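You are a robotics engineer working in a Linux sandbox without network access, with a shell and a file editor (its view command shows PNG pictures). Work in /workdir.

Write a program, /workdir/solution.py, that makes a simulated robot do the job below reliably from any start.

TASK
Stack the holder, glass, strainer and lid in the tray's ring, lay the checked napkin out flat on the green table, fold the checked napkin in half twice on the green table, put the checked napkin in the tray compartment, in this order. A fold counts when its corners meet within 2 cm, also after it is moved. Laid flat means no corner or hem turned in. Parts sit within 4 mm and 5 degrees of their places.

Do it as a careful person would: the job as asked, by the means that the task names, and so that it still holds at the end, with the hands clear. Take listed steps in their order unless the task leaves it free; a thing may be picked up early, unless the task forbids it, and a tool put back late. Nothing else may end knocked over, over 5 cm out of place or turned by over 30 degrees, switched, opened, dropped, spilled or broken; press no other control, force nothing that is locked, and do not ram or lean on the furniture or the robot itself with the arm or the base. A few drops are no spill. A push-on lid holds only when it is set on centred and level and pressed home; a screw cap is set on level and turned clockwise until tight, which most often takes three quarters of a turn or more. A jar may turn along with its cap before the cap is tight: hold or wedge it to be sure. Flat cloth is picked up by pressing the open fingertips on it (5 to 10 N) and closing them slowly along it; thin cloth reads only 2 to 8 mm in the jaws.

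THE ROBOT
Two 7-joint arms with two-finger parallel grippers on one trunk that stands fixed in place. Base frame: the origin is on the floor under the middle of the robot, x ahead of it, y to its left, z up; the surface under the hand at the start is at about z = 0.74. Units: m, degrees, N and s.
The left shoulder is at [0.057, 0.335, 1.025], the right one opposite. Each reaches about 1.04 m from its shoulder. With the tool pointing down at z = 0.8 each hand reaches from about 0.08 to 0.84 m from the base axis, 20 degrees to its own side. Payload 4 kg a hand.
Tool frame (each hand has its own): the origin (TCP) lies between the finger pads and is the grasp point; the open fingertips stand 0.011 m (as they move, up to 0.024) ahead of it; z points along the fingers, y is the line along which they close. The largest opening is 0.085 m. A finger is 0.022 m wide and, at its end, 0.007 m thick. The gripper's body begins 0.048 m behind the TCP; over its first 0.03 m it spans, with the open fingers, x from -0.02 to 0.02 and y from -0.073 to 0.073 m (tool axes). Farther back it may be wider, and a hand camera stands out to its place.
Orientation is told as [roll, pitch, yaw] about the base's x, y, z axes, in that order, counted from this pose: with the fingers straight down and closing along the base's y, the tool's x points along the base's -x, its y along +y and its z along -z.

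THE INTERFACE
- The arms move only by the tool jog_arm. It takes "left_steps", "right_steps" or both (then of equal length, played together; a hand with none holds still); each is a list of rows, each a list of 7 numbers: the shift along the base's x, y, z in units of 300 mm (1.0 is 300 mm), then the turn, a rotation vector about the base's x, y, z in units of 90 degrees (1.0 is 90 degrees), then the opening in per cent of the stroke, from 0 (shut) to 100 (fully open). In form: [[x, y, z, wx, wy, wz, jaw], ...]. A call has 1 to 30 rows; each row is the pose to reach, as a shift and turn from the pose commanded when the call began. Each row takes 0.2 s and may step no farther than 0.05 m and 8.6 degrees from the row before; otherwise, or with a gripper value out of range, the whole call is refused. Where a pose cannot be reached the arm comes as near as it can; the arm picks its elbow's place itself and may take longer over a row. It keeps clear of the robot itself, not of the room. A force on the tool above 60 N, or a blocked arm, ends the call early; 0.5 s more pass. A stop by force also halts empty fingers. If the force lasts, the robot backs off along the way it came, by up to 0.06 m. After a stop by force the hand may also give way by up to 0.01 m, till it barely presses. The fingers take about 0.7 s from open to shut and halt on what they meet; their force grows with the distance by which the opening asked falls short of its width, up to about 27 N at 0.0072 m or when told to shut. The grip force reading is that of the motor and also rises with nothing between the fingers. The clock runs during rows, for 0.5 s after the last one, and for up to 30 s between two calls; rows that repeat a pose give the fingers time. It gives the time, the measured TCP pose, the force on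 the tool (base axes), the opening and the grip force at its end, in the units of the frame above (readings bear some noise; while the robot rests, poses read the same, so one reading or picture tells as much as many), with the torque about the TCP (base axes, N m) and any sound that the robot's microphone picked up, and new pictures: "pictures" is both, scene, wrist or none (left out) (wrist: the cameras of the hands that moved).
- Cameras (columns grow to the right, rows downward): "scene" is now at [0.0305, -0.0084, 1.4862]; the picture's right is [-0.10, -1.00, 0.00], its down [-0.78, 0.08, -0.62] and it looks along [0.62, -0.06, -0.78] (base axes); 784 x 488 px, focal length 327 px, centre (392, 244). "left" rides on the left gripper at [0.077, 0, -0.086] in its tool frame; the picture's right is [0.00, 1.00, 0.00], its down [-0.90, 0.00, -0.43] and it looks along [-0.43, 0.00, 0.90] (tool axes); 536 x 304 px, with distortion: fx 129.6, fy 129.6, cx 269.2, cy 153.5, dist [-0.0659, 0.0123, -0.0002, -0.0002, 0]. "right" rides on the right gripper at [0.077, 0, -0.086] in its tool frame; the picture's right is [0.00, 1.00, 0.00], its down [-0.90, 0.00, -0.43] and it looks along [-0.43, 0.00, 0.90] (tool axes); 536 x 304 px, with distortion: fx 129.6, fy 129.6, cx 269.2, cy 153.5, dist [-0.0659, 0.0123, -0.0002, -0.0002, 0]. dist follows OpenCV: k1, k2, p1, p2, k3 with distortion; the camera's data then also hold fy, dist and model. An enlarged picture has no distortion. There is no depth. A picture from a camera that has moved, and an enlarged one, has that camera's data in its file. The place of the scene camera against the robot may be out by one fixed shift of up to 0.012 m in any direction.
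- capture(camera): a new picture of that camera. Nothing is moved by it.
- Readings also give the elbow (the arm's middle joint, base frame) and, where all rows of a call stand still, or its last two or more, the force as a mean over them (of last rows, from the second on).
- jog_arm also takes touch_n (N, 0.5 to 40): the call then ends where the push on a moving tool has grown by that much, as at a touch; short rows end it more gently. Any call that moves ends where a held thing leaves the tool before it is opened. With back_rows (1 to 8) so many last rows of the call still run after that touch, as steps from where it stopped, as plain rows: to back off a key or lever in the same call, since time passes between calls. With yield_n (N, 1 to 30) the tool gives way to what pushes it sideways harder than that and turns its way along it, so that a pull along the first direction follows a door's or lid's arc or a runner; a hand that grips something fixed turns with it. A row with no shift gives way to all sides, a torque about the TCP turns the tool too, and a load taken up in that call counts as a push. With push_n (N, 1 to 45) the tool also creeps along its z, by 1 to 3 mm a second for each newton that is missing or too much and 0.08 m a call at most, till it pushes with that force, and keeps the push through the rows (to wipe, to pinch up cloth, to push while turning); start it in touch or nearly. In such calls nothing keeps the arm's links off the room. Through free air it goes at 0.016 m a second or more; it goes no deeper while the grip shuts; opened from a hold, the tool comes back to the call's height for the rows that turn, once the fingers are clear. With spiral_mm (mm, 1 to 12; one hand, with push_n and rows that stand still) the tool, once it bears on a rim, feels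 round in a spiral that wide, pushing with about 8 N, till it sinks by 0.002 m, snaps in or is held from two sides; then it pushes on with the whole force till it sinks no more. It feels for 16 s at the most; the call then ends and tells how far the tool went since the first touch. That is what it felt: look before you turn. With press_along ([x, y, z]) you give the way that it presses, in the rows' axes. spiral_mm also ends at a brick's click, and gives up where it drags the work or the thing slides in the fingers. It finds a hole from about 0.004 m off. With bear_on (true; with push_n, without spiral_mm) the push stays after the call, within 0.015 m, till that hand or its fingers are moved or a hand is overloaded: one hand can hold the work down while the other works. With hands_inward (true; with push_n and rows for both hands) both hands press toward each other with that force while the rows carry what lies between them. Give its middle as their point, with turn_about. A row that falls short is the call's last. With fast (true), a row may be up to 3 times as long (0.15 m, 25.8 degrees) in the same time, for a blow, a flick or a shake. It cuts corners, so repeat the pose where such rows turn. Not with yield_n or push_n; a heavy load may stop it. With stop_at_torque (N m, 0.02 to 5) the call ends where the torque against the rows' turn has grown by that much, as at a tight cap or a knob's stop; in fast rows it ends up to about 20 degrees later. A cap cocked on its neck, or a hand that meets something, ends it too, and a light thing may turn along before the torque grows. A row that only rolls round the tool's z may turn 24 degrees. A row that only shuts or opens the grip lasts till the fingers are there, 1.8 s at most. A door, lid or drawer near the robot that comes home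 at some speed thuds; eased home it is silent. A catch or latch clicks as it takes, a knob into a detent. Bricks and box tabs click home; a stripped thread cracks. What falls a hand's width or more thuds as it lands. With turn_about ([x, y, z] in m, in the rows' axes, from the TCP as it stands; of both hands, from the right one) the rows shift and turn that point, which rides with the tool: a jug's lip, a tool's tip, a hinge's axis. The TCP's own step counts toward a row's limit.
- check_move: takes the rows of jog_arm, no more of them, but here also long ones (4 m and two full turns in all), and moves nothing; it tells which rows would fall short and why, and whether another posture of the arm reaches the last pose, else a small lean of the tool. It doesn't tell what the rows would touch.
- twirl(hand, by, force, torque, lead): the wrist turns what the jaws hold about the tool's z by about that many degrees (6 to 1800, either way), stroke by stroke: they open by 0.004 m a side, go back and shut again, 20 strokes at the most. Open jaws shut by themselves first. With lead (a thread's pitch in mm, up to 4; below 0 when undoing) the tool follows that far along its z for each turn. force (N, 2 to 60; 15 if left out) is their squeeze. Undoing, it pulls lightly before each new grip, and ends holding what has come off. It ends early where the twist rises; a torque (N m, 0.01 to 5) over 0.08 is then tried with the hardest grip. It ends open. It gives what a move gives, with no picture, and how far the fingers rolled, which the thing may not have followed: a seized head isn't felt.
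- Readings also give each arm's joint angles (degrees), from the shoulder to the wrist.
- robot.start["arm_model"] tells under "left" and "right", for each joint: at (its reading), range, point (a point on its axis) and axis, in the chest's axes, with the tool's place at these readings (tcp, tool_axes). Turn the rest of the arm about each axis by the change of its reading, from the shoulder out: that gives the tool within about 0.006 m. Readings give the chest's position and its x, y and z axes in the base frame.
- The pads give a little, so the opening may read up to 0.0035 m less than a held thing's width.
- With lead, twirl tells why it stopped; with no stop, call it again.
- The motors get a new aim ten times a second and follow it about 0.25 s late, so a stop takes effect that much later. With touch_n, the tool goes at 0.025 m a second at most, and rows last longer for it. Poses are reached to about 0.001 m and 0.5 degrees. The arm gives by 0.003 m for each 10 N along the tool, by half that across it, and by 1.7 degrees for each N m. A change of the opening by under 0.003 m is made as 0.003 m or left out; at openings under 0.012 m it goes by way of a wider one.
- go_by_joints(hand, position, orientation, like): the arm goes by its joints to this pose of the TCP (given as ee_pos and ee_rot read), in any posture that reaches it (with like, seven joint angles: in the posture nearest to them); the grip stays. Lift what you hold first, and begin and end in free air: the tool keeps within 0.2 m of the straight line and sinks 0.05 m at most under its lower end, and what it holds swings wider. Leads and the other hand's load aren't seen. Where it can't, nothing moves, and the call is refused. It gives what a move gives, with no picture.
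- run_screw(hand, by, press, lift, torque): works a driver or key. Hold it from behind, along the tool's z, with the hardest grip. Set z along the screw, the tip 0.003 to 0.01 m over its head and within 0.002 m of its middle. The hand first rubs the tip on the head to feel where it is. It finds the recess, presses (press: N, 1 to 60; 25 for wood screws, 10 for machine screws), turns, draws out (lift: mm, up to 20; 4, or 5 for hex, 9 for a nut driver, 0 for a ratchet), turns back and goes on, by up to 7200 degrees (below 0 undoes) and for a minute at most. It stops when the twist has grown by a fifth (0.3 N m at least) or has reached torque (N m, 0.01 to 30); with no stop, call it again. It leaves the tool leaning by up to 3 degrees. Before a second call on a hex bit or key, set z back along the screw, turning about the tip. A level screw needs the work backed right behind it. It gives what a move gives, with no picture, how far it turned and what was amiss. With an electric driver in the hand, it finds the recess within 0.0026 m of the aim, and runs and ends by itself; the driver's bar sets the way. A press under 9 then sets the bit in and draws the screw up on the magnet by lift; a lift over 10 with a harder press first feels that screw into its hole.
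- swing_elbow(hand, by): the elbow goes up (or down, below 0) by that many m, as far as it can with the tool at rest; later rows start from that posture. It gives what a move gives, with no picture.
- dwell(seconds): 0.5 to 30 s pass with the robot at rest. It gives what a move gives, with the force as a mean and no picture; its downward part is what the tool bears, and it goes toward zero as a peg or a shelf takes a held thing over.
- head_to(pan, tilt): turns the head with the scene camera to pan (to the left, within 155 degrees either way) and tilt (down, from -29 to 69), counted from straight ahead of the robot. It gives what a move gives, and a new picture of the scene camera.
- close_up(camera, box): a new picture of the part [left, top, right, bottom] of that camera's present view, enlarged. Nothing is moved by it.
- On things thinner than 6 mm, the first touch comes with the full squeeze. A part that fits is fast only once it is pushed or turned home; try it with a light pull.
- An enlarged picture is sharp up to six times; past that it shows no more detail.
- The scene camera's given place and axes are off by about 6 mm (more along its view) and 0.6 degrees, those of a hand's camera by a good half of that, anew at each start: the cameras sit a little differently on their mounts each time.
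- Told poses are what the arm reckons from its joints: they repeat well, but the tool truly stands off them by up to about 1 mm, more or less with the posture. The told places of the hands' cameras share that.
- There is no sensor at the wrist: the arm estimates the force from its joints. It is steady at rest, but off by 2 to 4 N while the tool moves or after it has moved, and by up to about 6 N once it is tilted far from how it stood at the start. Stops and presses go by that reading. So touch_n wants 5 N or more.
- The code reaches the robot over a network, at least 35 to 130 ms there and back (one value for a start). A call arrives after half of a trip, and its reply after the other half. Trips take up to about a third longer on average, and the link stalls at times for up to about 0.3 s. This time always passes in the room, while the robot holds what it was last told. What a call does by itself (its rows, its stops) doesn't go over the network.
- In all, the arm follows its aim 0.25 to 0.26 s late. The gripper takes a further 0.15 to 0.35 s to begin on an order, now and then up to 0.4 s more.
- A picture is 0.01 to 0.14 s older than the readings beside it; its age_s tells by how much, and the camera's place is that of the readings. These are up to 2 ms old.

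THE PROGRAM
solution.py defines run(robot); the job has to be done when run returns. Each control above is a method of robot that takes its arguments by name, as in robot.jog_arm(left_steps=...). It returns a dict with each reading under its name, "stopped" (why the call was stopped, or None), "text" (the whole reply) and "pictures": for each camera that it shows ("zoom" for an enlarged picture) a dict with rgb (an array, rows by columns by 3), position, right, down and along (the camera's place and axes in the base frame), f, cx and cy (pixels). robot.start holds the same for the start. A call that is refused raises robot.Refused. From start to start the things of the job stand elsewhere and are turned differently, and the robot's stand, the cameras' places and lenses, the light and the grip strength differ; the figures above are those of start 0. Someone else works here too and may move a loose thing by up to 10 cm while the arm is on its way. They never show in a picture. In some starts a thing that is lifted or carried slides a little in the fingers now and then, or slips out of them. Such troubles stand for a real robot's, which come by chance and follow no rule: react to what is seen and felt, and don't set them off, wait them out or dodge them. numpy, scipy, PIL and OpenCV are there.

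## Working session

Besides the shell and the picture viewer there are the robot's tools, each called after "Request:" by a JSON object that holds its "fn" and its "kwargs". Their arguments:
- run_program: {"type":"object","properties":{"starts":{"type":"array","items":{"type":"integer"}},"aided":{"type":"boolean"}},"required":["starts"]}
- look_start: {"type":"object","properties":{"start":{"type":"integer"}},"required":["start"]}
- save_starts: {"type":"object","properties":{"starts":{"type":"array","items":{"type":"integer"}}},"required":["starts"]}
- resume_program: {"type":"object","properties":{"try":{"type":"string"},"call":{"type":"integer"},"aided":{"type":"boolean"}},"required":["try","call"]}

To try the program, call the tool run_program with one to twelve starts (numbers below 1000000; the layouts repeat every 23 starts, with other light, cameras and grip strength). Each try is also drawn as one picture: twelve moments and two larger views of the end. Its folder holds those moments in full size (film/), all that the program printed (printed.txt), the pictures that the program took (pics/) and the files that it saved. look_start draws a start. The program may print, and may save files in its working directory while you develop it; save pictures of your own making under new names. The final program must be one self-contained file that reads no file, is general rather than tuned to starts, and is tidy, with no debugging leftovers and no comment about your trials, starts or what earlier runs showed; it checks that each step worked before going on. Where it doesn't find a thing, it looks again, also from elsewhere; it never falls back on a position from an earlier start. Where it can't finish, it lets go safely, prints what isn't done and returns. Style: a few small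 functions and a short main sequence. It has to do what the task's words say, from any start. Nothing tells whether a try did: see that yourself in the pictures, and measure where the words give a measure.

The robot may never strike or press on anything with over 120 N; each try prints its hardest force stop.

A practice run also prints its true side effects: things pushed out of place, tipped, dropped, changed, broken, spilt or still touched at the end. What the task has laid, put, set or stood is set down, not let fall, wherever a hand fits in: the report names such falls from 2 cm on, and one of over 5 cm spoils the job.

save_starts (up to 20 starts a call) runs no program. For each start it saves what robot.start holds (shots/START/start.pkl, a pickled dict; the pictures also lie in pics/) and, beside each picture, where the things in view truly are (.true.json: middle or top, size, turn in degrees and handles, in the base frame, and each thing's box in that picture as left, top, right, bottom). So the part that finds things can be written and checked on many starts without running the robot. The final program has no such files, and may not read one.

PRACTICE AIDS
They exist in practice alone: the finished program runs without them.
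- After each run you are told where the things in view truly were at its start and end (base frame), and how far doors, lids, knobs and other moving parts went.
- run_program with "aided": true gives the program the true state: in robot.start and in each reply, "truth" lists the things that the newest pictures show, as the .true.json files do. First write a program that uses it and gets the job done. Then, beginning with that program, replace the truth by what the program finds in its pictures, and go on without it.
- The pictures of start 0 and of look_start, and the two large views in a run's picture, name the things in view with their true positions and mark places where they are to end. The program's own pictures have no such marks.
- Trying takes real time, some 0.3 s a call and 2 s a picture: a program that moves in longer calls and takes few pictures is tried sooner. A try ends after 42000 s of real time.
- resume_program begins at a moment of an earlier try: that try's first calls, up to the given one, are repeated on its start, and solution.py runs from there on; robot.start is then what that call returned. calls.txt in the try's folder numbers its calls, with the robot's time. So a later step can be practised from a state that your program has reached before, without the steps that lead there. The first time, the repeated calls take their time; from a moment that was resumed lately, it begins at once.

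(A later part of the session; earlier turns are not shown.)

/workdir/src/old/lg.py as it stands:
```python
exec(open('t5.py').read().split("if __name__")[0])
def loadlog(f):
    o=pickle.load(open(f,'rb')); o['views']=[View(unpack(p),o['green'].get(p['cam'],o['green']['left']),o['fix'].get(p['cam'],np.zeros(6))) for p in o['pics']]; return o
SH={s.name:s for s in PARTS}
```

```bash
cd /workdir/src; cat napkin.py; cat dbg.py; cat xc.py x7.py x8.py
```

```text
# ---------------------------------------------------------------- seeing the napkin

SIDE = 0.314
CHECK = 0.0291
CLOTH = TABLE + 0.001


class Napkin:
    """The napkin's outline, with its corners in the order near left, near right, far right, far left.

    Places on the cloth are counted in checks, with whole numbers on the red stripes.
    """

    def __init__(self, view, outline):
        self.view, self.outline = view, outline
        self.share = cv2.contourArea(np.float32(outline[:, :2])) / SIDE ** 2
        hull = outline[cv2.convexHull(np.float32(outline[:, :2]), returnPoints=False)[:, 0]]
        quads = [widest_quad(hull, start) for start in range(0, 90, 15)]
        corners = max(quads, key=lambda quad: cv2.contourArea(np.float32(quad[:, :2])))
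        self.centre = corners.mean(0)
        diagonals = np.array([towards(135 + 90 * k) for k in range(4)])
        self.corners = max((np.roll(corners, k, 0) for k in range(4)),
                           key=lambda c: (unit(c - self.centre) * diagonals).sum() - 8 * max(0, 0.24 - norm(c[1] - c[2])))

    def span(self, point, way):
        """Where the line through point along way enters and leaves the cloth."""
        near = self.outline[np.abs((self.outline - point) @ leftward(way)) < 0.012]
        along = (near - point) @ way
        middle = (along.min() + along.max()) / 2
        return point + way * np.median(along[along < middle]), point + way * np.median(along[along >= middle])

    def ruler(self, k):
        """Points along the side from corner k, and the count of checks at each."""
        a, b = self.corners[k], self.corners[(k + 1) % 4]
        way, t = unit(b - a), np.arange(0, norm(b - a), 0.001)
        points = a + t[:, None] * way
        red = stripes(self.view, points, leftward(way))
        wave = (red - red.mean()) * np.exp(-2j * np.pi * t / CHECK) * np.clip(np.minimum(t, t[-1] - t) / 0.008, 0, 1)
        return points, t / CHECK + np.unwrap(np.angle(gaussian_filter1d(wave, 20, mode="constant"))) / (2 * np.pi)

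    def middle_mark(self, k):
        """Where between two stripes the middle of this side and of the opposite one falls."""
        marks = [sign * self.ruler(side)[1][[0, -1]].mean() for sign, side in ((1, k), (-1, (k + 2) % 4))]
        return np.angle(np.exp(2j * np.pi * np.array(marks)).sum()) / (2 * np.pi)

    def halfway(self, k, mark):
        """The point near the middle of the side from corner k where the checks show this mark."""
        points, checks = self.ruler(k)
        return points[np.abs(checks - mark - np.round(checks[[0, -1]].mean() - mark)).argmin()]

    def sharpness(self, k):
        """How far corner k stands out from the hems beside it; a corner that is turned in is blunt."""
        near = self.outline[np.abs(norm(self.outline - self.corners[k]) - 0.014) < 0.002] - self.corners[k]
        inward = unit(inset(self.corners, k, 1) - self.corners[k])
        sides = [near[near @ leftward(inward) * sign > 0] @ inward for sign in (1, -1)]
        return np.mean([side.mean() if len(side) else 0 for side in sides])

    def flat(self):
        """Whether the whole area, all the checks along each hem and four sharp corners show."""
        return self.share > 0.955 and all(np.ptp(self.ruler(k)[1]) > 10.4 and self.sharpness(k) > 0.008 for k in range(4))

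    def still_in(self, view):
        """Whether a newer view shows no table where the cloth was."""
        inside = self.outline + 0.007 * unit(self.centre - self.outline)
        return np.mean(redness(view.sample(view.project(inside))) < 0.1) < 0.07


def inset(corners, k, depth):
    return corners[k] + depth * (unit(corners[(k + 1) % 4] - corners[k]) + unit(corners[k - 1] - corners[k]))


def widest_quad(hull, start):
    """Four points of the hull, anticlockwise, that enclose as much as any near them."""
    quad = np.array([hull[(hull @ towards(start + 90 * k)).argmax()] for k in range(4)])
    for k in list(range(4)) * 3:
        quad[k] = hull[(hull @ leftward(quad[k - 1] - quad[(k + 1) % 4])).argmax()]
    return quad


def spot_napkin(view, z=CLOTH):
    """The patch of red checks, if all of it is in view."""
    red = redness(view.image)
    cloth = cv2.morphologyEx(np.uint8((red > 0.17) & (blueness(view.image) > -0.14)), cv2.MORPH_OPEN, np.ones((5, 5)))
    checks = np.uint8((red > 0.75) & (cloth > 0))
    count, labels = cv2.connectedComponents(cloth)
    votes = np.bincount(labels[checks > 0], minlength=count)
    if votes.max() < 150:
        return None
    patch = np.uint8(labels == votes.argmax())
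    pixels = max(cv2.findContours(patch, cv2.RETR_EXTERNAL, cv2.CHAIN_APPROX_NONE)[0], key=len)[:, 0]
    outline = view.onto(pixels, z)
    unchecked = cv2.distanceTransform(1 - checks, cv2.DIST_L2, 3)[patch > 0].max() / view.scale(outline[0])
    if pixels.min() < 2 or (pixels.max(0) > np.array(patch.shape[::-1]) - 3).any() or unchecked > 0.05:
        return None
    return Napkin(view, outline)


def stripes(view, points, aside):
    """How red the cloth is beside each point, over the width of one check."""
    band = points[:, None] + np.arange(0.01, 0.01 + CHECK, 0.002)[:, None] * aside
    return np.nan_to_num(redness(view.sample(view.project(band)))).mean(1)


def way_to_mark(view, point, way, aside, mark):
    """How far it is along way from point to the nearest place where the checks show this mark."""
    t = np.arange(-1, 1, 0.02)
    wave = stripes(view, point + CHECK * t[:, None] * way, aside) * (1 + np.cos(np.pi * t))
    return CHECK * np.angle((wave * np.exp(2j * np.pi * (t + mark))).sum()) / (2 * np.pi)


def cloth_edge(view, point, inward):
    """Where the cloth begins on the line through point; None if that is not near."""
    t = np.arange(-0.016, 0.0161, 0.0005)
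    band = point + t[:, None, None] * inward + np.linspace(-0.018, 0.018, 13)[:, None] * leftward(inward)
    covered = (redness(view.sample(view.project(band))) > 0.17).mean(1)
    if covered[:4].mean() > 0.2 or covered[-4:].mean() < 0.8:
        return None
    return point + inward * (t[-1] - 0.0005 * covered.sum())


def table_front(view, tray):
    """The x of the table's near edge to the right of the tray."""
    grid = plan_grid(0.002, TABLE, (0.15, tray[1] - 0.5), (tray[0], tray[1] - 0.15))
    green = np.abs(redness(view.sample(view.project(grid)))) < 0.12
    solid = cv2.erode(np.uint8(green), np.ones((9, 1)), anchor=(0, 0)).mean(1) > 0.3
    return grid[solid.argmax(), 0, 0]


import pickle, time, traceback
def truth(r): return {t['name']:t for t in r.get('truth',[])}
def show(a,h,tag=''):
    l=a.state; print(f"{l['time_s']} {tag} {h} p={l[h+'_ee_pos']} r={l[h+'_ee_rot']} F={l[h+'_force']} w={l[h+'_gripper_width']} g={l[h+'_gripper_force']}")
def pack(pic):
    d={k:v for k,v in pic.items() if k!='rgb'}; d['png']=cv2.imencode('.png',pic['rgb'])[1]; return d
np.set_printoptions(precision=4,suppress=True,linewidth=170)
NAMES={'holder':'glass holder','glass':'tea glass','strainer':'tea strainer','lid':'strainer lid','ring':'tea tray'}
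LOG={'pics':[],'notes':[]}; TRUTH={}; G={}
def now(): return G['arms'].state['time_s']
def spy(robot):
    orig=robot.close_up
    class R:
        def __getattr__(s,k): return getattr(robot,k)
        def close_up(s,**kw):
            r=orig(**kw); d=pack(r['pictures']['zoom']); d.update(cam=kw['camera'],box=kw['box'],truth=truth(r),t=now()); LOG['pics'].append(d); TRUTH.update(truth(r)); return r
        def jog_arm(s,**kw):
            r=robot.jog_arm(**kw)
            if r['stopped'] and 'touch_n' not in kw: print(r['time_s'],'  STOP',r['stopped'][:160])
            for x in r['text'].split('\n'):
                if 'reach' in x or 'sound' in x.lower() or 'left the' in x: print(r['time_s'],'  !',x[:160])
            return r
        def go_by_joints(s,**kw): print(now(),'  BY JOINTS',kw['hand']); return robot.go_by_joints(**kw)
    TRUTH.update(truth(robot.start)); LOG['truth0']=dict(TRUTH); LOG['start']={k:pack(v) for k,v in robot.start['pictures'].items()}
    return R()
def hook(owner,name,after=None,before=None):
    get,put=(owner.__getitem__,owner.__setitem__) if isinstance(owner,dict) else (lambda k:getattr(owner,k),lambda k,v:setattr(owner,k,v))
    f=get(name)
    def g(*a,**k):
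        if before: before(*a,**k)
        r=f(*a,**k)
        if after:
            try: after(r,*a,**k)
            except Exception: traceback.print_exc()
        return r
    put(name,g)
def note(tag,part,ref=None):
    t=TRUTH.get(NAMES[part.shape.name])
    LOG['notes'].append(dict(tag=tag,name=part.shape.name,n=len(LOG['pics']),foot=part.foot,axis=part.axis,truth=t,pose=G['arms'].pose('left'),ref=ref))
    print(f"{now()} {tag} {part.shape.name} mid {part.middle} tilt {angle(part.axis,UP):.1f} sc {part.score:.2f}",'' if part.handle is None else 'h %.0f'%heading(part.handle),'' if ref is None else f'off {np.round((part.foot-ref)*1000,1)}','| true',t and (t.get('centre'),t.get('tilt'),t.get('yaw')))
def dump():
    LOG.update(fix=G['eyes'].fix,green=G['eyes'].green)
    if 'f' in G: LOG.update(tray=G['f'].tray,marks=G['f'].marks)
    pickle.dump(LOG,open('log.pkl','wb'))
def corners():
    t=TRUTH.get('checked napkin')
    if not t: return None,''
    c=np.array(t['own_corners']); return c,f"true {c.tolist()} sides {np.round(norm(c-np.roll(c,-1,0))*1000)} diag {np.round(norm(c[:2]-c[2:])*1000)} top {t['top_z']} open {t['lies_open']}"
def seen(n,f):
    c,txt=corners(); LOG['notes'].append(dict(tag='look',name='napkin',n=len(LOG['pics']),corners=n.corners,truth=TRUTH.get('checked napkin')))
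    e='' if c is None or n.share<0.53 else np.round([(q-c[norm(c-q).argmin()])[:2]*1000 for q in n.corners]).astype(int).tolist()
    print(f"{now()} look {txt}\n      seen {np.round(n.corners[:,:2],3).tolist() if c is None or n.share<0.53 else ''} share {n.share:.3f} err {e} checks {[round(float(np.ptp(n.ruler(k)[1])),2) for k in range(4)]} sharp {[round(float(n.sharpness(k))*1000,1) for k in range(4)]}")
def peek(f,tag):
    f.eyes.look('scene',f.middle+[0,0.05,0.04],0.25); c,txt=corners()
    LOG['notes'].append(dict(tag=tag,name='napkin',n=len(LOG['pics']),corners=None,truth=TRUTH.get('checked napkin'))); print(now(),tag,txt); return c
def pinched(r,f,points,*a,**k):
    A=f.arms; way=unit(points[1]-points[0])
    print(now(),'pinch',r,[(A.width(h),A.state[h+'_gripper_force'],A.state[h+'_force'][2]) for h in HANDS],'drift',[round(float((f.tips(h)-p)@leftward(way))*1000,1) for h,p in zip(HANDS,points)])
    for h in HANDS: f.eyes.robot.close_up(camera=h,box=[200,130,340,230])
    c=peek(f,'pinched')
    if c is not None: print('      along',[(np.round((c-f.tips(h))@leftward(way)*1000)).tolist() for h in HANDS])
def sighted(r,f,ends,mark,*a):
    print(now(),'sight',mark,'shift',None if r is None else [np.round((a-b)[:2]*1000,1).tolist() for a,b in zip(r,ends)],'ends',None if r is None else np.round(r,4)[:,:2].tolist())
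    if r is not None and norm(r[0]-r[1])<0.2:
        v=G['view']; w=unit(r[0]-r[1]); hem=f.marks[0]-5.34
        s=[way_to_mark(v,r[1]+0.045*w,w,sg*leftward(w),hem+0.045/CHECK) for sg in (1,-1)]; print('      stagger',np.round(np.array(s)*1000,1))
def swung(r,f,stations,**k):
    if k.get('pull'): peek(f,'hang')
def watch(arms,tray):
    st=Sighting(Shape('s',[(34,0),(34,132)],[(1,1)],(1,1),[(0,1)]*3),on_tray(tray,RING_PLACE),UP); rows=arms.rows
    def spied(paths,step,swing):
        r=rows(paths,step,swing)
        for h in r:
            g=min(st.gap(hand_points(p,a,j/100*STROKE)) for p,a,j in r[h])
            if g<0.028: print(f'{now()}   NEAR stack {h} {g:.3f}')
        return r
    arms.rows=spied
def hooks():
    g=globals()
    hook(Arms,'__init__',lambda r,a,*_:G.update(arms=a)); hook(Eyes,'__init__',lambda r,e,*_:G.update(eyes=e))
    hook(Eyes,'look',lambda r,*a:G.update(view=r))
    hook(g,'survey',lambda r,a,e:print(now(),'tray',r,{k:np.round(v*1000,1).tolist() for k,v in e.fix.items()},(TRUTH.get('tea tray') or {}).get('centre')))
    hook(g,'measure',lambda r,p,*a:note('measure',r,p.foot)); hook(g,'spot',lambda r,*a:note('spot',r))
    hook(Stacker,'pick',lambda r,s,sh:show(s.arms,'left','picked' if r else 'MISSED'))
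    hook(Stacker,'lower',lambda r,s,p:show(s.arms,'left','lowered' if r else 'NOT HOME'))
    hook(Stacker,'seated',lambda r,s,sh:print(now(),'seated',sh.name,r,'real',round(time.time()-G['t0'])))
    hook(Folder,'__init__',lambda r,f,a,e,t:(G.update(f=f),watch(a,t),print('front',f.front,'left',f.left)))
    hook(Folder,'look',seen); hook(Folder,'pinch',pinched); hook(Folder,'sight',sighted); hook(Folder,'swing',swung)
    hook(Folder,'press_on',lambda r,*a:r or print(now(),'MOVED'))
    for k in ('lay_flat','fold_once','fold_again','put_away'): hook(Folder,k,lambda r,f,k=k:print(now(),'==',k,'done; real',round(time.time()-G['t0'])))
def resume(robot,run):
    import glob
    o=pickle.load(open(glob.glob(f'/workdir/runs/{run}*/log.pkl')[0],'rb'))
    st=dict(robot.dwell(seconds=0.5)); st['pictures']={c:robot.capture(camera=c)['pictures'][c] for c in CAMERAS}
    robot.start=st; arms=Arms(robot); eyes=Eyes(robot,arms); eyes.fix=o['fix']; eyes.green=o['green']
    return arms,eyes,o
job=run
def run(robot):
    G['t0']=time.time(); robot=spy(robot); hooks()
    try: dev(robot)
    except Trouble as e: print('TROUBLE',e)
    finally: dump(); print('real',time.time()-G['t0'])
def dev(robot): job(robot)
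def folder(robot,run,look=True):
    arms,eyes,o=resume(robot,run); sb=Folder.stand_back; Folder.stand_back=lambda s:None
    tf=table_front; globals()['table_front']=lambda v,t:round((t[0]-0.205)/0.025)*0.025-0.002
    f=Folder(arms,eyes,o['tray']); Folder.stand_back=sb; f.marks=o['marks']
    if look: f.look()
    return f
def dev(robot):
    arms=Arms(robot); eyes=Eyes(robot,arms); st=Stacker(arms,eyes,survey(arms,eyes)); st.find_ring(); st.rise()
    f=Folder(arms,eyes,st.tray); f.lay_flat(); f.fold_once(); f.fold_again(); f.put_away()
def dev(robot):
    for h in HANDS: print(h,robot.start[h+'_gripper_width'],robot.start[h+'_gripper_force'],robot.start[h+'_force'])
    f=folder(robot,'035',False); f.arms.jaw=dict.fromkeys(HANDS,0); f.pitches=(14,-12)
    for h in HANDS: f.eyes.look(h); robot.close_up(camera=h,box=[200,130,340,230])
    c=peek(f,'pinched'); print(c[:,0]-f.tips('right')[0])
    def take(*a):
        middle, way = f.held_edge()
        f.swing([(middle, height, way, 0, 0) for height in (0.03, 0.175)], pull=0.003)
        for h in HANDS: show(f.arms,h,'hang')
        return True
    f.take_across=take; f.napkin=type('N',(),dict(span=lambda *a:0,halfway=lambda *a:0,corners=np.eye(4)[:,:3]))()
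    f.fold_again(); f.put_away()
def dev(robot):
    f=folder(robot,'035'); A=f.arms; n=f.napkin; Y=towards(90)
    p=n.span(n.centre,Y)[1]; print('crease',p); ax=tool(-270,10); c0,_=corners()
    def rep(tag):
        nonlocal c0,p
        A.move('left',A.pose('left')[0]+0.03*UP); f.eyes.look('scene',p,0.2); c,_=corners()
        print(tag,'dy',np.round((c-c0)[:,1]*1000),'dx',np.round((c-c0)[:,0]*1000),'stagger near/far',np.round(np.array([c[0,1]-c[3,1],c[1,1]-c[2,1]])*1000),'top',TRUTH['checked napkin']['top_z'])
        p=p+Y*(c-c0)[:,1].mean(); c0=c
    A.travel({'left':aloft('left',p,ax,HOVER)},jaw=50)
    for h in (0.007,0.005):
        A.go({'left':[touching(p-0.04*Y,ax,50,0.78),touching(p-0.04*Y,ax,50,TABLE+h)]},step=0.02); A.go({'left':[touching(p-0.008*Y,ax,50,TABLE+h)]},step=0.008); rep(f'sweep {h} F={A.state["left_force"]}')
    for jaw,inside,force in ((50,0.025,6),(0,0.025,6),(0,0.025,14),(0,0.06,6)):
        A.go({'left':[touching(p-inside*Y,ax,jaw,0.78)]*3}); off=max(0,A.state['left_force'][2]); A.go({'left':[touching(p-inside*Y,ax,jaw,TABLE+0.005)]},step=0.02)
        o=dict(push_n=force+off,press_along=[0,0,-1]); A.go({'left':[()]*3},**o); A.go({'left':[(A.pose('left')[0]+0.025*Y,)]},step=0.008,**o); rep(f'drag {jaw} {inside} {force}')
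    f.look()
```

```bash
cd /workdir/src; cat see.py; cat lg.py; cat pp.sh
```

```text
# ---------------------------------------------------------------- cameras

CAMERAS = ("scene", *HANDS)


class View:
    """A picture with its camera. Colours are scaled so that the table reads (1, 1, 1)."""

    def __init__(self, picture, green, fix=np.zeros(6)):
        image = cv2.GaussianBlur((picture["rgb"].astype(np.float32) + 3) / np.float32(green), (0, 0), 0.7)
        table = image[(np.abs(redness(image)) < 0.07) & (np.abs(blueness(image)) < 0.07)]
        self.image = image / (np.median(table[:, 1]) if len(table) > 500 else np.float32(1))
        self.told = np.array(picture["position"]), np.array([picture[k] for k in ("right", "down", "along")]).T
        self.f, self.middle = picture["f"], np.array([picture["cx"], picture["cy"]])
        self.correct(fix)

    def correct(self, fix):
        """Applies the error of the camera's mount: a shift and a turn in its own axes."""
        position, axes = self.told
        self.fix = fix
        self.position = position + axes @ fix[:3]
        self.axes = axes @ Rotation.from_rotvec(fix[3:]).as_matrix()

    def scale(self, point):
        """Pixels to a metre at this point."""
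        return self.f / norm(point - self.position)

    def project(self, points):
        q = (points - self.position) @ self.axes
        return self.middle + self.f * q[..., :2] / np.maximum(q[..., 2:], 1e-3)

    def onto(self, pixels, z):
        q = (pixels - self.middle) / self.f
        rays = q @ self.axes[:, :2].T + self.axes[:, 2]
        return self.position + rays * (z - self.position[2]) / rays[..., 2:]

    def sample(self, pixels, image=None):
        """Colours at these pixels; NaN outside the picture."""
        image = self.image if image is None else image
        flat = np.float32(pixels).reshape(-1, 2)
        grid = np.resize(flat, (len(flat) // 1024 + 1, 1024, 2))
        values = cv2.remap(image, grid, None, cv2.INTER_LINEAR, borderValue=(np.nan,) * 4)
        return values.reshape(-1, *image.shape[2:])[:len(flat)].reshape(pixels.shape[:-1] + image.shape[2:])

    def across(self, points, tangents):
        """Pixels of points on a line, and the line's normals in the picture."""
        pixels = self.project(points)
        along = unit(self.project(points + 1e-4 * tangents) - pixels)
        return pixels, np.stack([-along[..., 1], along[..., 0]], -1)


class Eyes:
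    """Takes enlarged pictures with the scene camera and the hands' cameras."""

    def __init__(self, robot, arms):
        self.robot, self.arms = robot, arms
        self.raw = dict(robot.start["pictures"])
        self.poses = {h: arms.pose(h) for h in HANDS}
        self.green = dict.fromkeys(CAMERAS)
        self.fix = dict.fromkeys(CAMERAS, np.zeros(6))

    def picture(self, camera, point=None, half=None):
        """The whole view, or the part that shows half (m) to every side of point."""
        raw = self.raw[camera]
        size = np.array(raw["rgb"].shape[1::-1])
        middle, span = size / 2, size / 2
        if point is not None:
            if camera in HANDS:
                (p0, axes0), (p, axes) = self.poses[camera], self.arms.pose(camera)
                point = p0 + axes0 @ axes.T @ (point - p)
            view = View(raw, (1, 1, 1), self.fix[camera])
            span = span * min(1, half * view.f / max(0.05, (point - view.position) @ view.axes[:, 2]) / span[1])
            middle = np.clip(view.project(point), span, size - span)
        box = [int(round(v)) for v in (*(middle - span), *(middle + span))]
        return self.robot.close_up(camera=camera, box=box)["pictures"]["zoom"]

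    def look(self, camera, point=None, half=None):
        picture = self.picture(camera, point, half)
        if self.green[camera] is None:
            self.green[camera] = table_green(picture if point is None else self.picture(camera))
        return View(picture, self.green[camera], self.fix[camera])

    def both(self, point, half=0.075):
        return [self.look("scene", point, half + 0.025), self.look("left", point, half)]

    def calibrate(self, hand):
        """Measures how a hand's camera sits on its mount; tells whether that worked."""
        position, axes = self.arms.pose(hand)
        fix = fit_fingers(View(self.picture(hand, position, 0.036), (128, 128, 128)), position, axes)
        if fix is not None:
            self.fix[hand] = fix
        return fix is not None

    def shift_scene(self, shift):
        """Corrects the scene camera's place by a shift in the base frame."""
        self.fix["scene"] = self.fix["scene"] + np.append(shift @ View(self.raw["scene"], (1, 1, 1)).axes, np.zeros(3))

    def turn_head(self, pan, tilt):
        self.arms.state = self.robot.head_to(pan=pan, tilt=tilt)
        self.raw["scene"] = self.arms.state["pictures"]["scene"]


def redness(colour):
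    return np.log(colour[..., 0] / colour[..., 1])


def blueness(colour):
    return np.log(colour[..., 2] / colour[..., 1])


def table_green(picture):
    """The commonest colour at table height in front of the robot."""
    view = View(picture, (1, 1, 1))
    colours = view.sample(view.project(plan_grid(0.01)), picture["rgb"] + np.float32(3)).reshape(-1, 3)
    colours = colours[(colours[:, 1] > 45) & (redness(colours) < 0.05) & (blueness(colours) < -0.05)]
    if len(colours) < 300:
        raise Trouble("the green table is not in view")
    return np.median(colours, 0)


def plan_grid(cell, z=TABLE, low=(0.25, -0.8), high=(1.05, 0.8)):
    x, y = np.meshgrid(np.arange(low[0], high[0], cell), np.arange(low[1], high[1], cell), indexing="ij")
    return np.stack([x, y, np.full_like(x, z)], -1)


def peak(profiles, offsets):
    """Where each profile is highest, between its samples, and how high."""
    profiles = np.nan_to_num(profiles)
    best = profiles[:, 1:-1].argmax(1) + 1
    a, b, c = (profiles[np.arange(len(best)), best + k] for k in (-1, 0, 1))
    shift = np.clip(0.5 * (a - c) / np.minimum(a - 2 * b + c, -1e-9), -1, 1)
    return offsets[best] + shift * (offsets[1] - offsets[0]), b


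PAD_EDGES = np.array([[(9.5, 47, 10.2), (9.5, 43.5, 10.2)], [(5, 42.6, 11.5), (-5, 42.6, 11.5)],
                      [(-11, 42.6, 2), (-11, 42.6, -20)], [(11, 44.1, -20), (11, 44.1, 2)]]) / 1000


def fit_fingers(view, position, axes):
    """The error of a hand camera's mount, by the edges of the wide open fingers; None if they are not clear."""
    lines = position + np.concatenate([PAD_EDGES, PAD_EDGES[:, ::-1] * [1, -1, 1]]) @ axes.T
    points = np.linspace(lines[:, 0], lines[:, 1], 8, axis=1).reshape(-1, 3)
    normals = view.across(points, np.repeat(unit(lines[:, 1] - lines[:, 0]), 8, 0))[1]
    shifts = np.mgrid[-9:9:0.5, -9:9:0.5, -18:18].reshape(3, -1).T / 1000
    pixels, light = view.project(points - (shifts @ view.axes.T)[:, None]), np.log(view.image).mean(2)
    contrast = np.nan_to_num(view.sample(pixels + 2.5 * normals, light) - view.sample(pixels - 2.5 * normals, light))
    fix = np.append(shifts[np.clip(contrast, -0.5, 0.5).mean(1).argmax()], np.zeros(3))

    def misfit(fix):
        view.correct(fix)
        errors = ((view.project(points) - found) * normals).sum(1) * (strength > 0.01)
        return np.append(errors, fix / [0.002, 0.002, 0.004, 0.005, 0.005, 0.005])

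    offsets = np.arange(-3.5, 3.6, 0.5)
    for _ in range(3):
        view.correct(fix)
        pixels = view.project(points)
        colours = view.sample(pixels[:, None] + normals[:, None] * offsets[:, None])
        offset, strength = peak(norm(np.gradient(colours, axis=1)), offsets)
        found = pixels + normals * offset[:, None]
        fix = least_squares(misfit, fix, loss="soft_l1", x_scale=0.003).x
    return fix if np.mean((np.abs(misfit(fix)[:-6]) < 0.6) & (strength > 0.01)) > 0.6 else None


# ---------------------------------------------------------------- the tray

TRAY_SIZE = np.array([0.336, 0.236, 0.02])


def spot_tray(view):
    """Rough (x, y, yaw) of a wooden rectangle with green all round it."""
    cell = 0.005
    grid = plan_grid(cell, TABLE + 0.01)
    red = np.nan_to_num(redness(view.sample(view.project(grid))), nan=0.3)
    wood, green = np.float32(np.abs(red - 0.52) < 0.15), np.float32(np.abs(red) < 0.15)
    offsets = plan_grid(cell, 0, (-0.25, -0.25), (0.251, 0.251))
    best = 0, None
    for yaw in range(-90, 90, 3):
        out = (np.abs(offsets @ turn(UP, yaw)) - TRAY_SIZE / 2)[..., :2].max(-1)
        inside, around = np.float32((out < -0.005) & (out > -0.05)), np.float32((out > 0.008) & (out < 0.025))
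        score = cv2.filter2D(wood, -1, inside / inside.sum()) * cv2.filter2D(green, -1, around / around.sum())
        if score.max() > best[0]:
            best = score.max(), np.array([*grid.reshape(-1, 3)[score.argmax(), :2], yaw])
    return best[1] if best[0] > 0.45 else None


def tray_outline(tray, view):
    """Points on the tray's outline as seen from this camera, in the tray's frame, with their outward directions."""
    eye = (view.position - [tray[0], tray[1], TABLE]) @ turn(UP, tray[2])
    points, outward = [], []
    for out in np.array([[1.0, 0, 0], [0, 1, 0], [-1, 0, 0], [0, -1, 0]]):
        side = np.cross(UP, out)
        reach, half = abs(out @ TRAY_SIZE) / 2, abs(side @ TRAY_SIZE) / 2 - 0.015
        height = 0 if eye @ out > reach else TRAY_SIZE[2]
        points += [out * reach + side * t + UP * height for t in np.linspace(-half, half, 40)]
        outward += [out] * 40
    return np.array(points), np.array(outward)


def on_tray(tray, points):
    return points @ turn(UP, tray[2]).T + [tray[0], tray[1], TABLE]


def tray_edges(tray, view, reach):
    """Finds the step from wood to green within reach of the expected outline."""
    points, outward = tray_outline(tray, view)
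    pixels, normals = view.across(on_tray(tray, points), leftward(outward) @ turn(UP, tray[2]).T)
    span = max(4.0, reach * view.scale(on_tray(tray, np.zeros(3))))
    offsets = np.arange(-span, span, 0.5)
    colour = view.sample(pixels[:, None] + normals[:, None] * offsets[:, None])
    beyond = view.sample(pixels[:, None] + normals[:, None] * (offsets[:, None] + 4))
    fall = -np.gradient(colour[..., 0] - colour[..., 1], axis=1) * (np.abs(redness(beyond)) < 0.17)
    offset, strength = peak(fall, offsets)
    good = strength > 0.02
    return points[good], (pixels + normals * offset[:, None])[good], normals[good]


def fit_tray(view, known=None):
    """The tray's (x, y, yaw) and the error of the camera's mount; None if the tray is not clear.

    With a known tray the mount is fitted to the tray's outline, otherwise the tray itself.
    """
    guess = spot_tray(view)
    if guess is None:
        return None
    start = np.append(guess if known is None else known, view.fix)
    slack = np.array([0.05, 0.05, 10, 0, 0, 0, 0, 0, 0] if known is None else [0, 0, 0, 0.008, 0.008, 0.016, 0.008, 0.008, 0.008])
    guess[2] = start[2] + wrap(2 * (guess[2] - start[2])) / 2

    def misfit(change):
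        x = start + slack * change
        view.correct(x[3:])
        return np.append(((view.project(on_tray(x, points)) - pixels) * normals).sum(1), change)

    change = np.zeros(9)
    for reach in (0.018, 0.006, 0.003, 0.003):
        points, pixels, normals = tray_edges(guess, view, reach)
        if len(points) < 50:
            return None
        change = least_squares(misfit, change, loss="soft_l1").x
        errors, guess = np.abs(misfit(change)), start + slack * change
    return (guess[:3], guess[3:]) if np.median(errors) < 1.0 and np.abs(change).max() < 4 else None


def parked(tray):
    """Where the hands wait, out of the scene camera's way to the right of the tray."""
    return {"left": (np.array([tray[0] - 0.1, max(0.1, tray[1]), 0.96]), tool(-255)),
            "right": (np.array([tray[0] - 0.085, tray[1] - 0.54, 0.96]), tool(-255))}


def measure_tray(arms, eyes):
    """Calibrates the hands' cameras, measures the tray with one of them and calibrates the scene camera by it."""
    rough = spot_tray(eyes.look("scene"))
    if rough is None:
        return None
    middle = on_tray(rough, np.zeros(3))
    scene = eyes.look("scene", middle, 0.22)
    yaw = -90 if arms.state["left_joint angles"][6] < 0 else -270
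    arms.travel({**parked(rough), "left": aloft("left", middle + 0.03 * towards(yaw), tool(yaw), 0.93)}, jaw=100)
    close = all(eyes.calibrate(hand) for hand in HANDS) and fit_tray(eyes.look("left", middle, 0.2))
    both = close and fit_tray(scene, close[0])
    if not both:
        return None
    tray, eyes.fix["scene"] = both
    return tray


def survey(arms, eyes):
    """Gives the tray's (x, y, yaw), looking again with the hands aside and the head turned if need be."""
    for pan in (0, 25, -25, 0):
        tray = measure_tray(arms, eyes)
        if tray is not None:
            return tray
        arms.travel({"left": (np.array([0.42, 0.55, 1.0]), tool(-90 if pan else -270)),
                     "right": (np.array([0.42, -0.55, 1.0]), tool(-255))})
        eyes.turn_head(pan, 50)
    raise Trouble("the tray is not to be seen")
exec(''.join(open(f).read() for f in open('ALL').read().split()))
import sys,time,glob; from dd import *
np.set_printoptions(precision=4,suppress=True,linewidth=150)
def loadlog(f):
    if not f.endswith('.pkl'): f=glob.glob(f'/workdir/runs/{f}*/log.pkl')[0]
    o=pickle.load(open(f,'rb')); g=lambda c:o['green']['left'] if o['green'].get(c) is None else o['green'][c]
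    o['views']=[View(unpack(p),g(p['cam']),o['fix'].get(p['cam'],np.zeros(6))) for p in o['pics']]; return o
SH={s.name:s for s in PARTS}
def rgb(v): return (v.image*[100,120,100]).clip(0,255).astype(np.uint8).copy()
def draw(v,sh,foot,ax,n=400,half=0.06):
    c=foot+ax*sh.height/2; u=v.project(c); s=half*v.f/norm(c-v.position); k=n/(2*s)
    M=np.array([[k,0,n/2-k*u[0]],[0,k,n/2-k*u[1]]]); im=(cv2.warpAffine(v.image,M,(n,n),flags=cv2.INTER_CUBIC)*[100,120,100]).clip(0,255).astype(np.uint8).copy()
    d=v.position-foot; e=unit(d-(d@ax)*ax); P=sh.marks@np.array([e,np.cross(ax,e),ax,foot])
    for u,kd in zip(v.project(P)*k+M[:,2],sh.kind): cv2.circle(im,tuple(map(int,u.round())),1,[(255,0,255),(0,255,255),(255,255,0),(0,0,255)][int(kd)],-1)
    return im
#!/bin/sh
sed -E 's/stopped in row ([0-9]+) \((left|right) hand\): the force on the tool changed.*/touch/; s/ r=\[/ r[/; s/  +/ /g' /workdir/runs/$1*/printed.txt | cut -c1-${2:-190}
```

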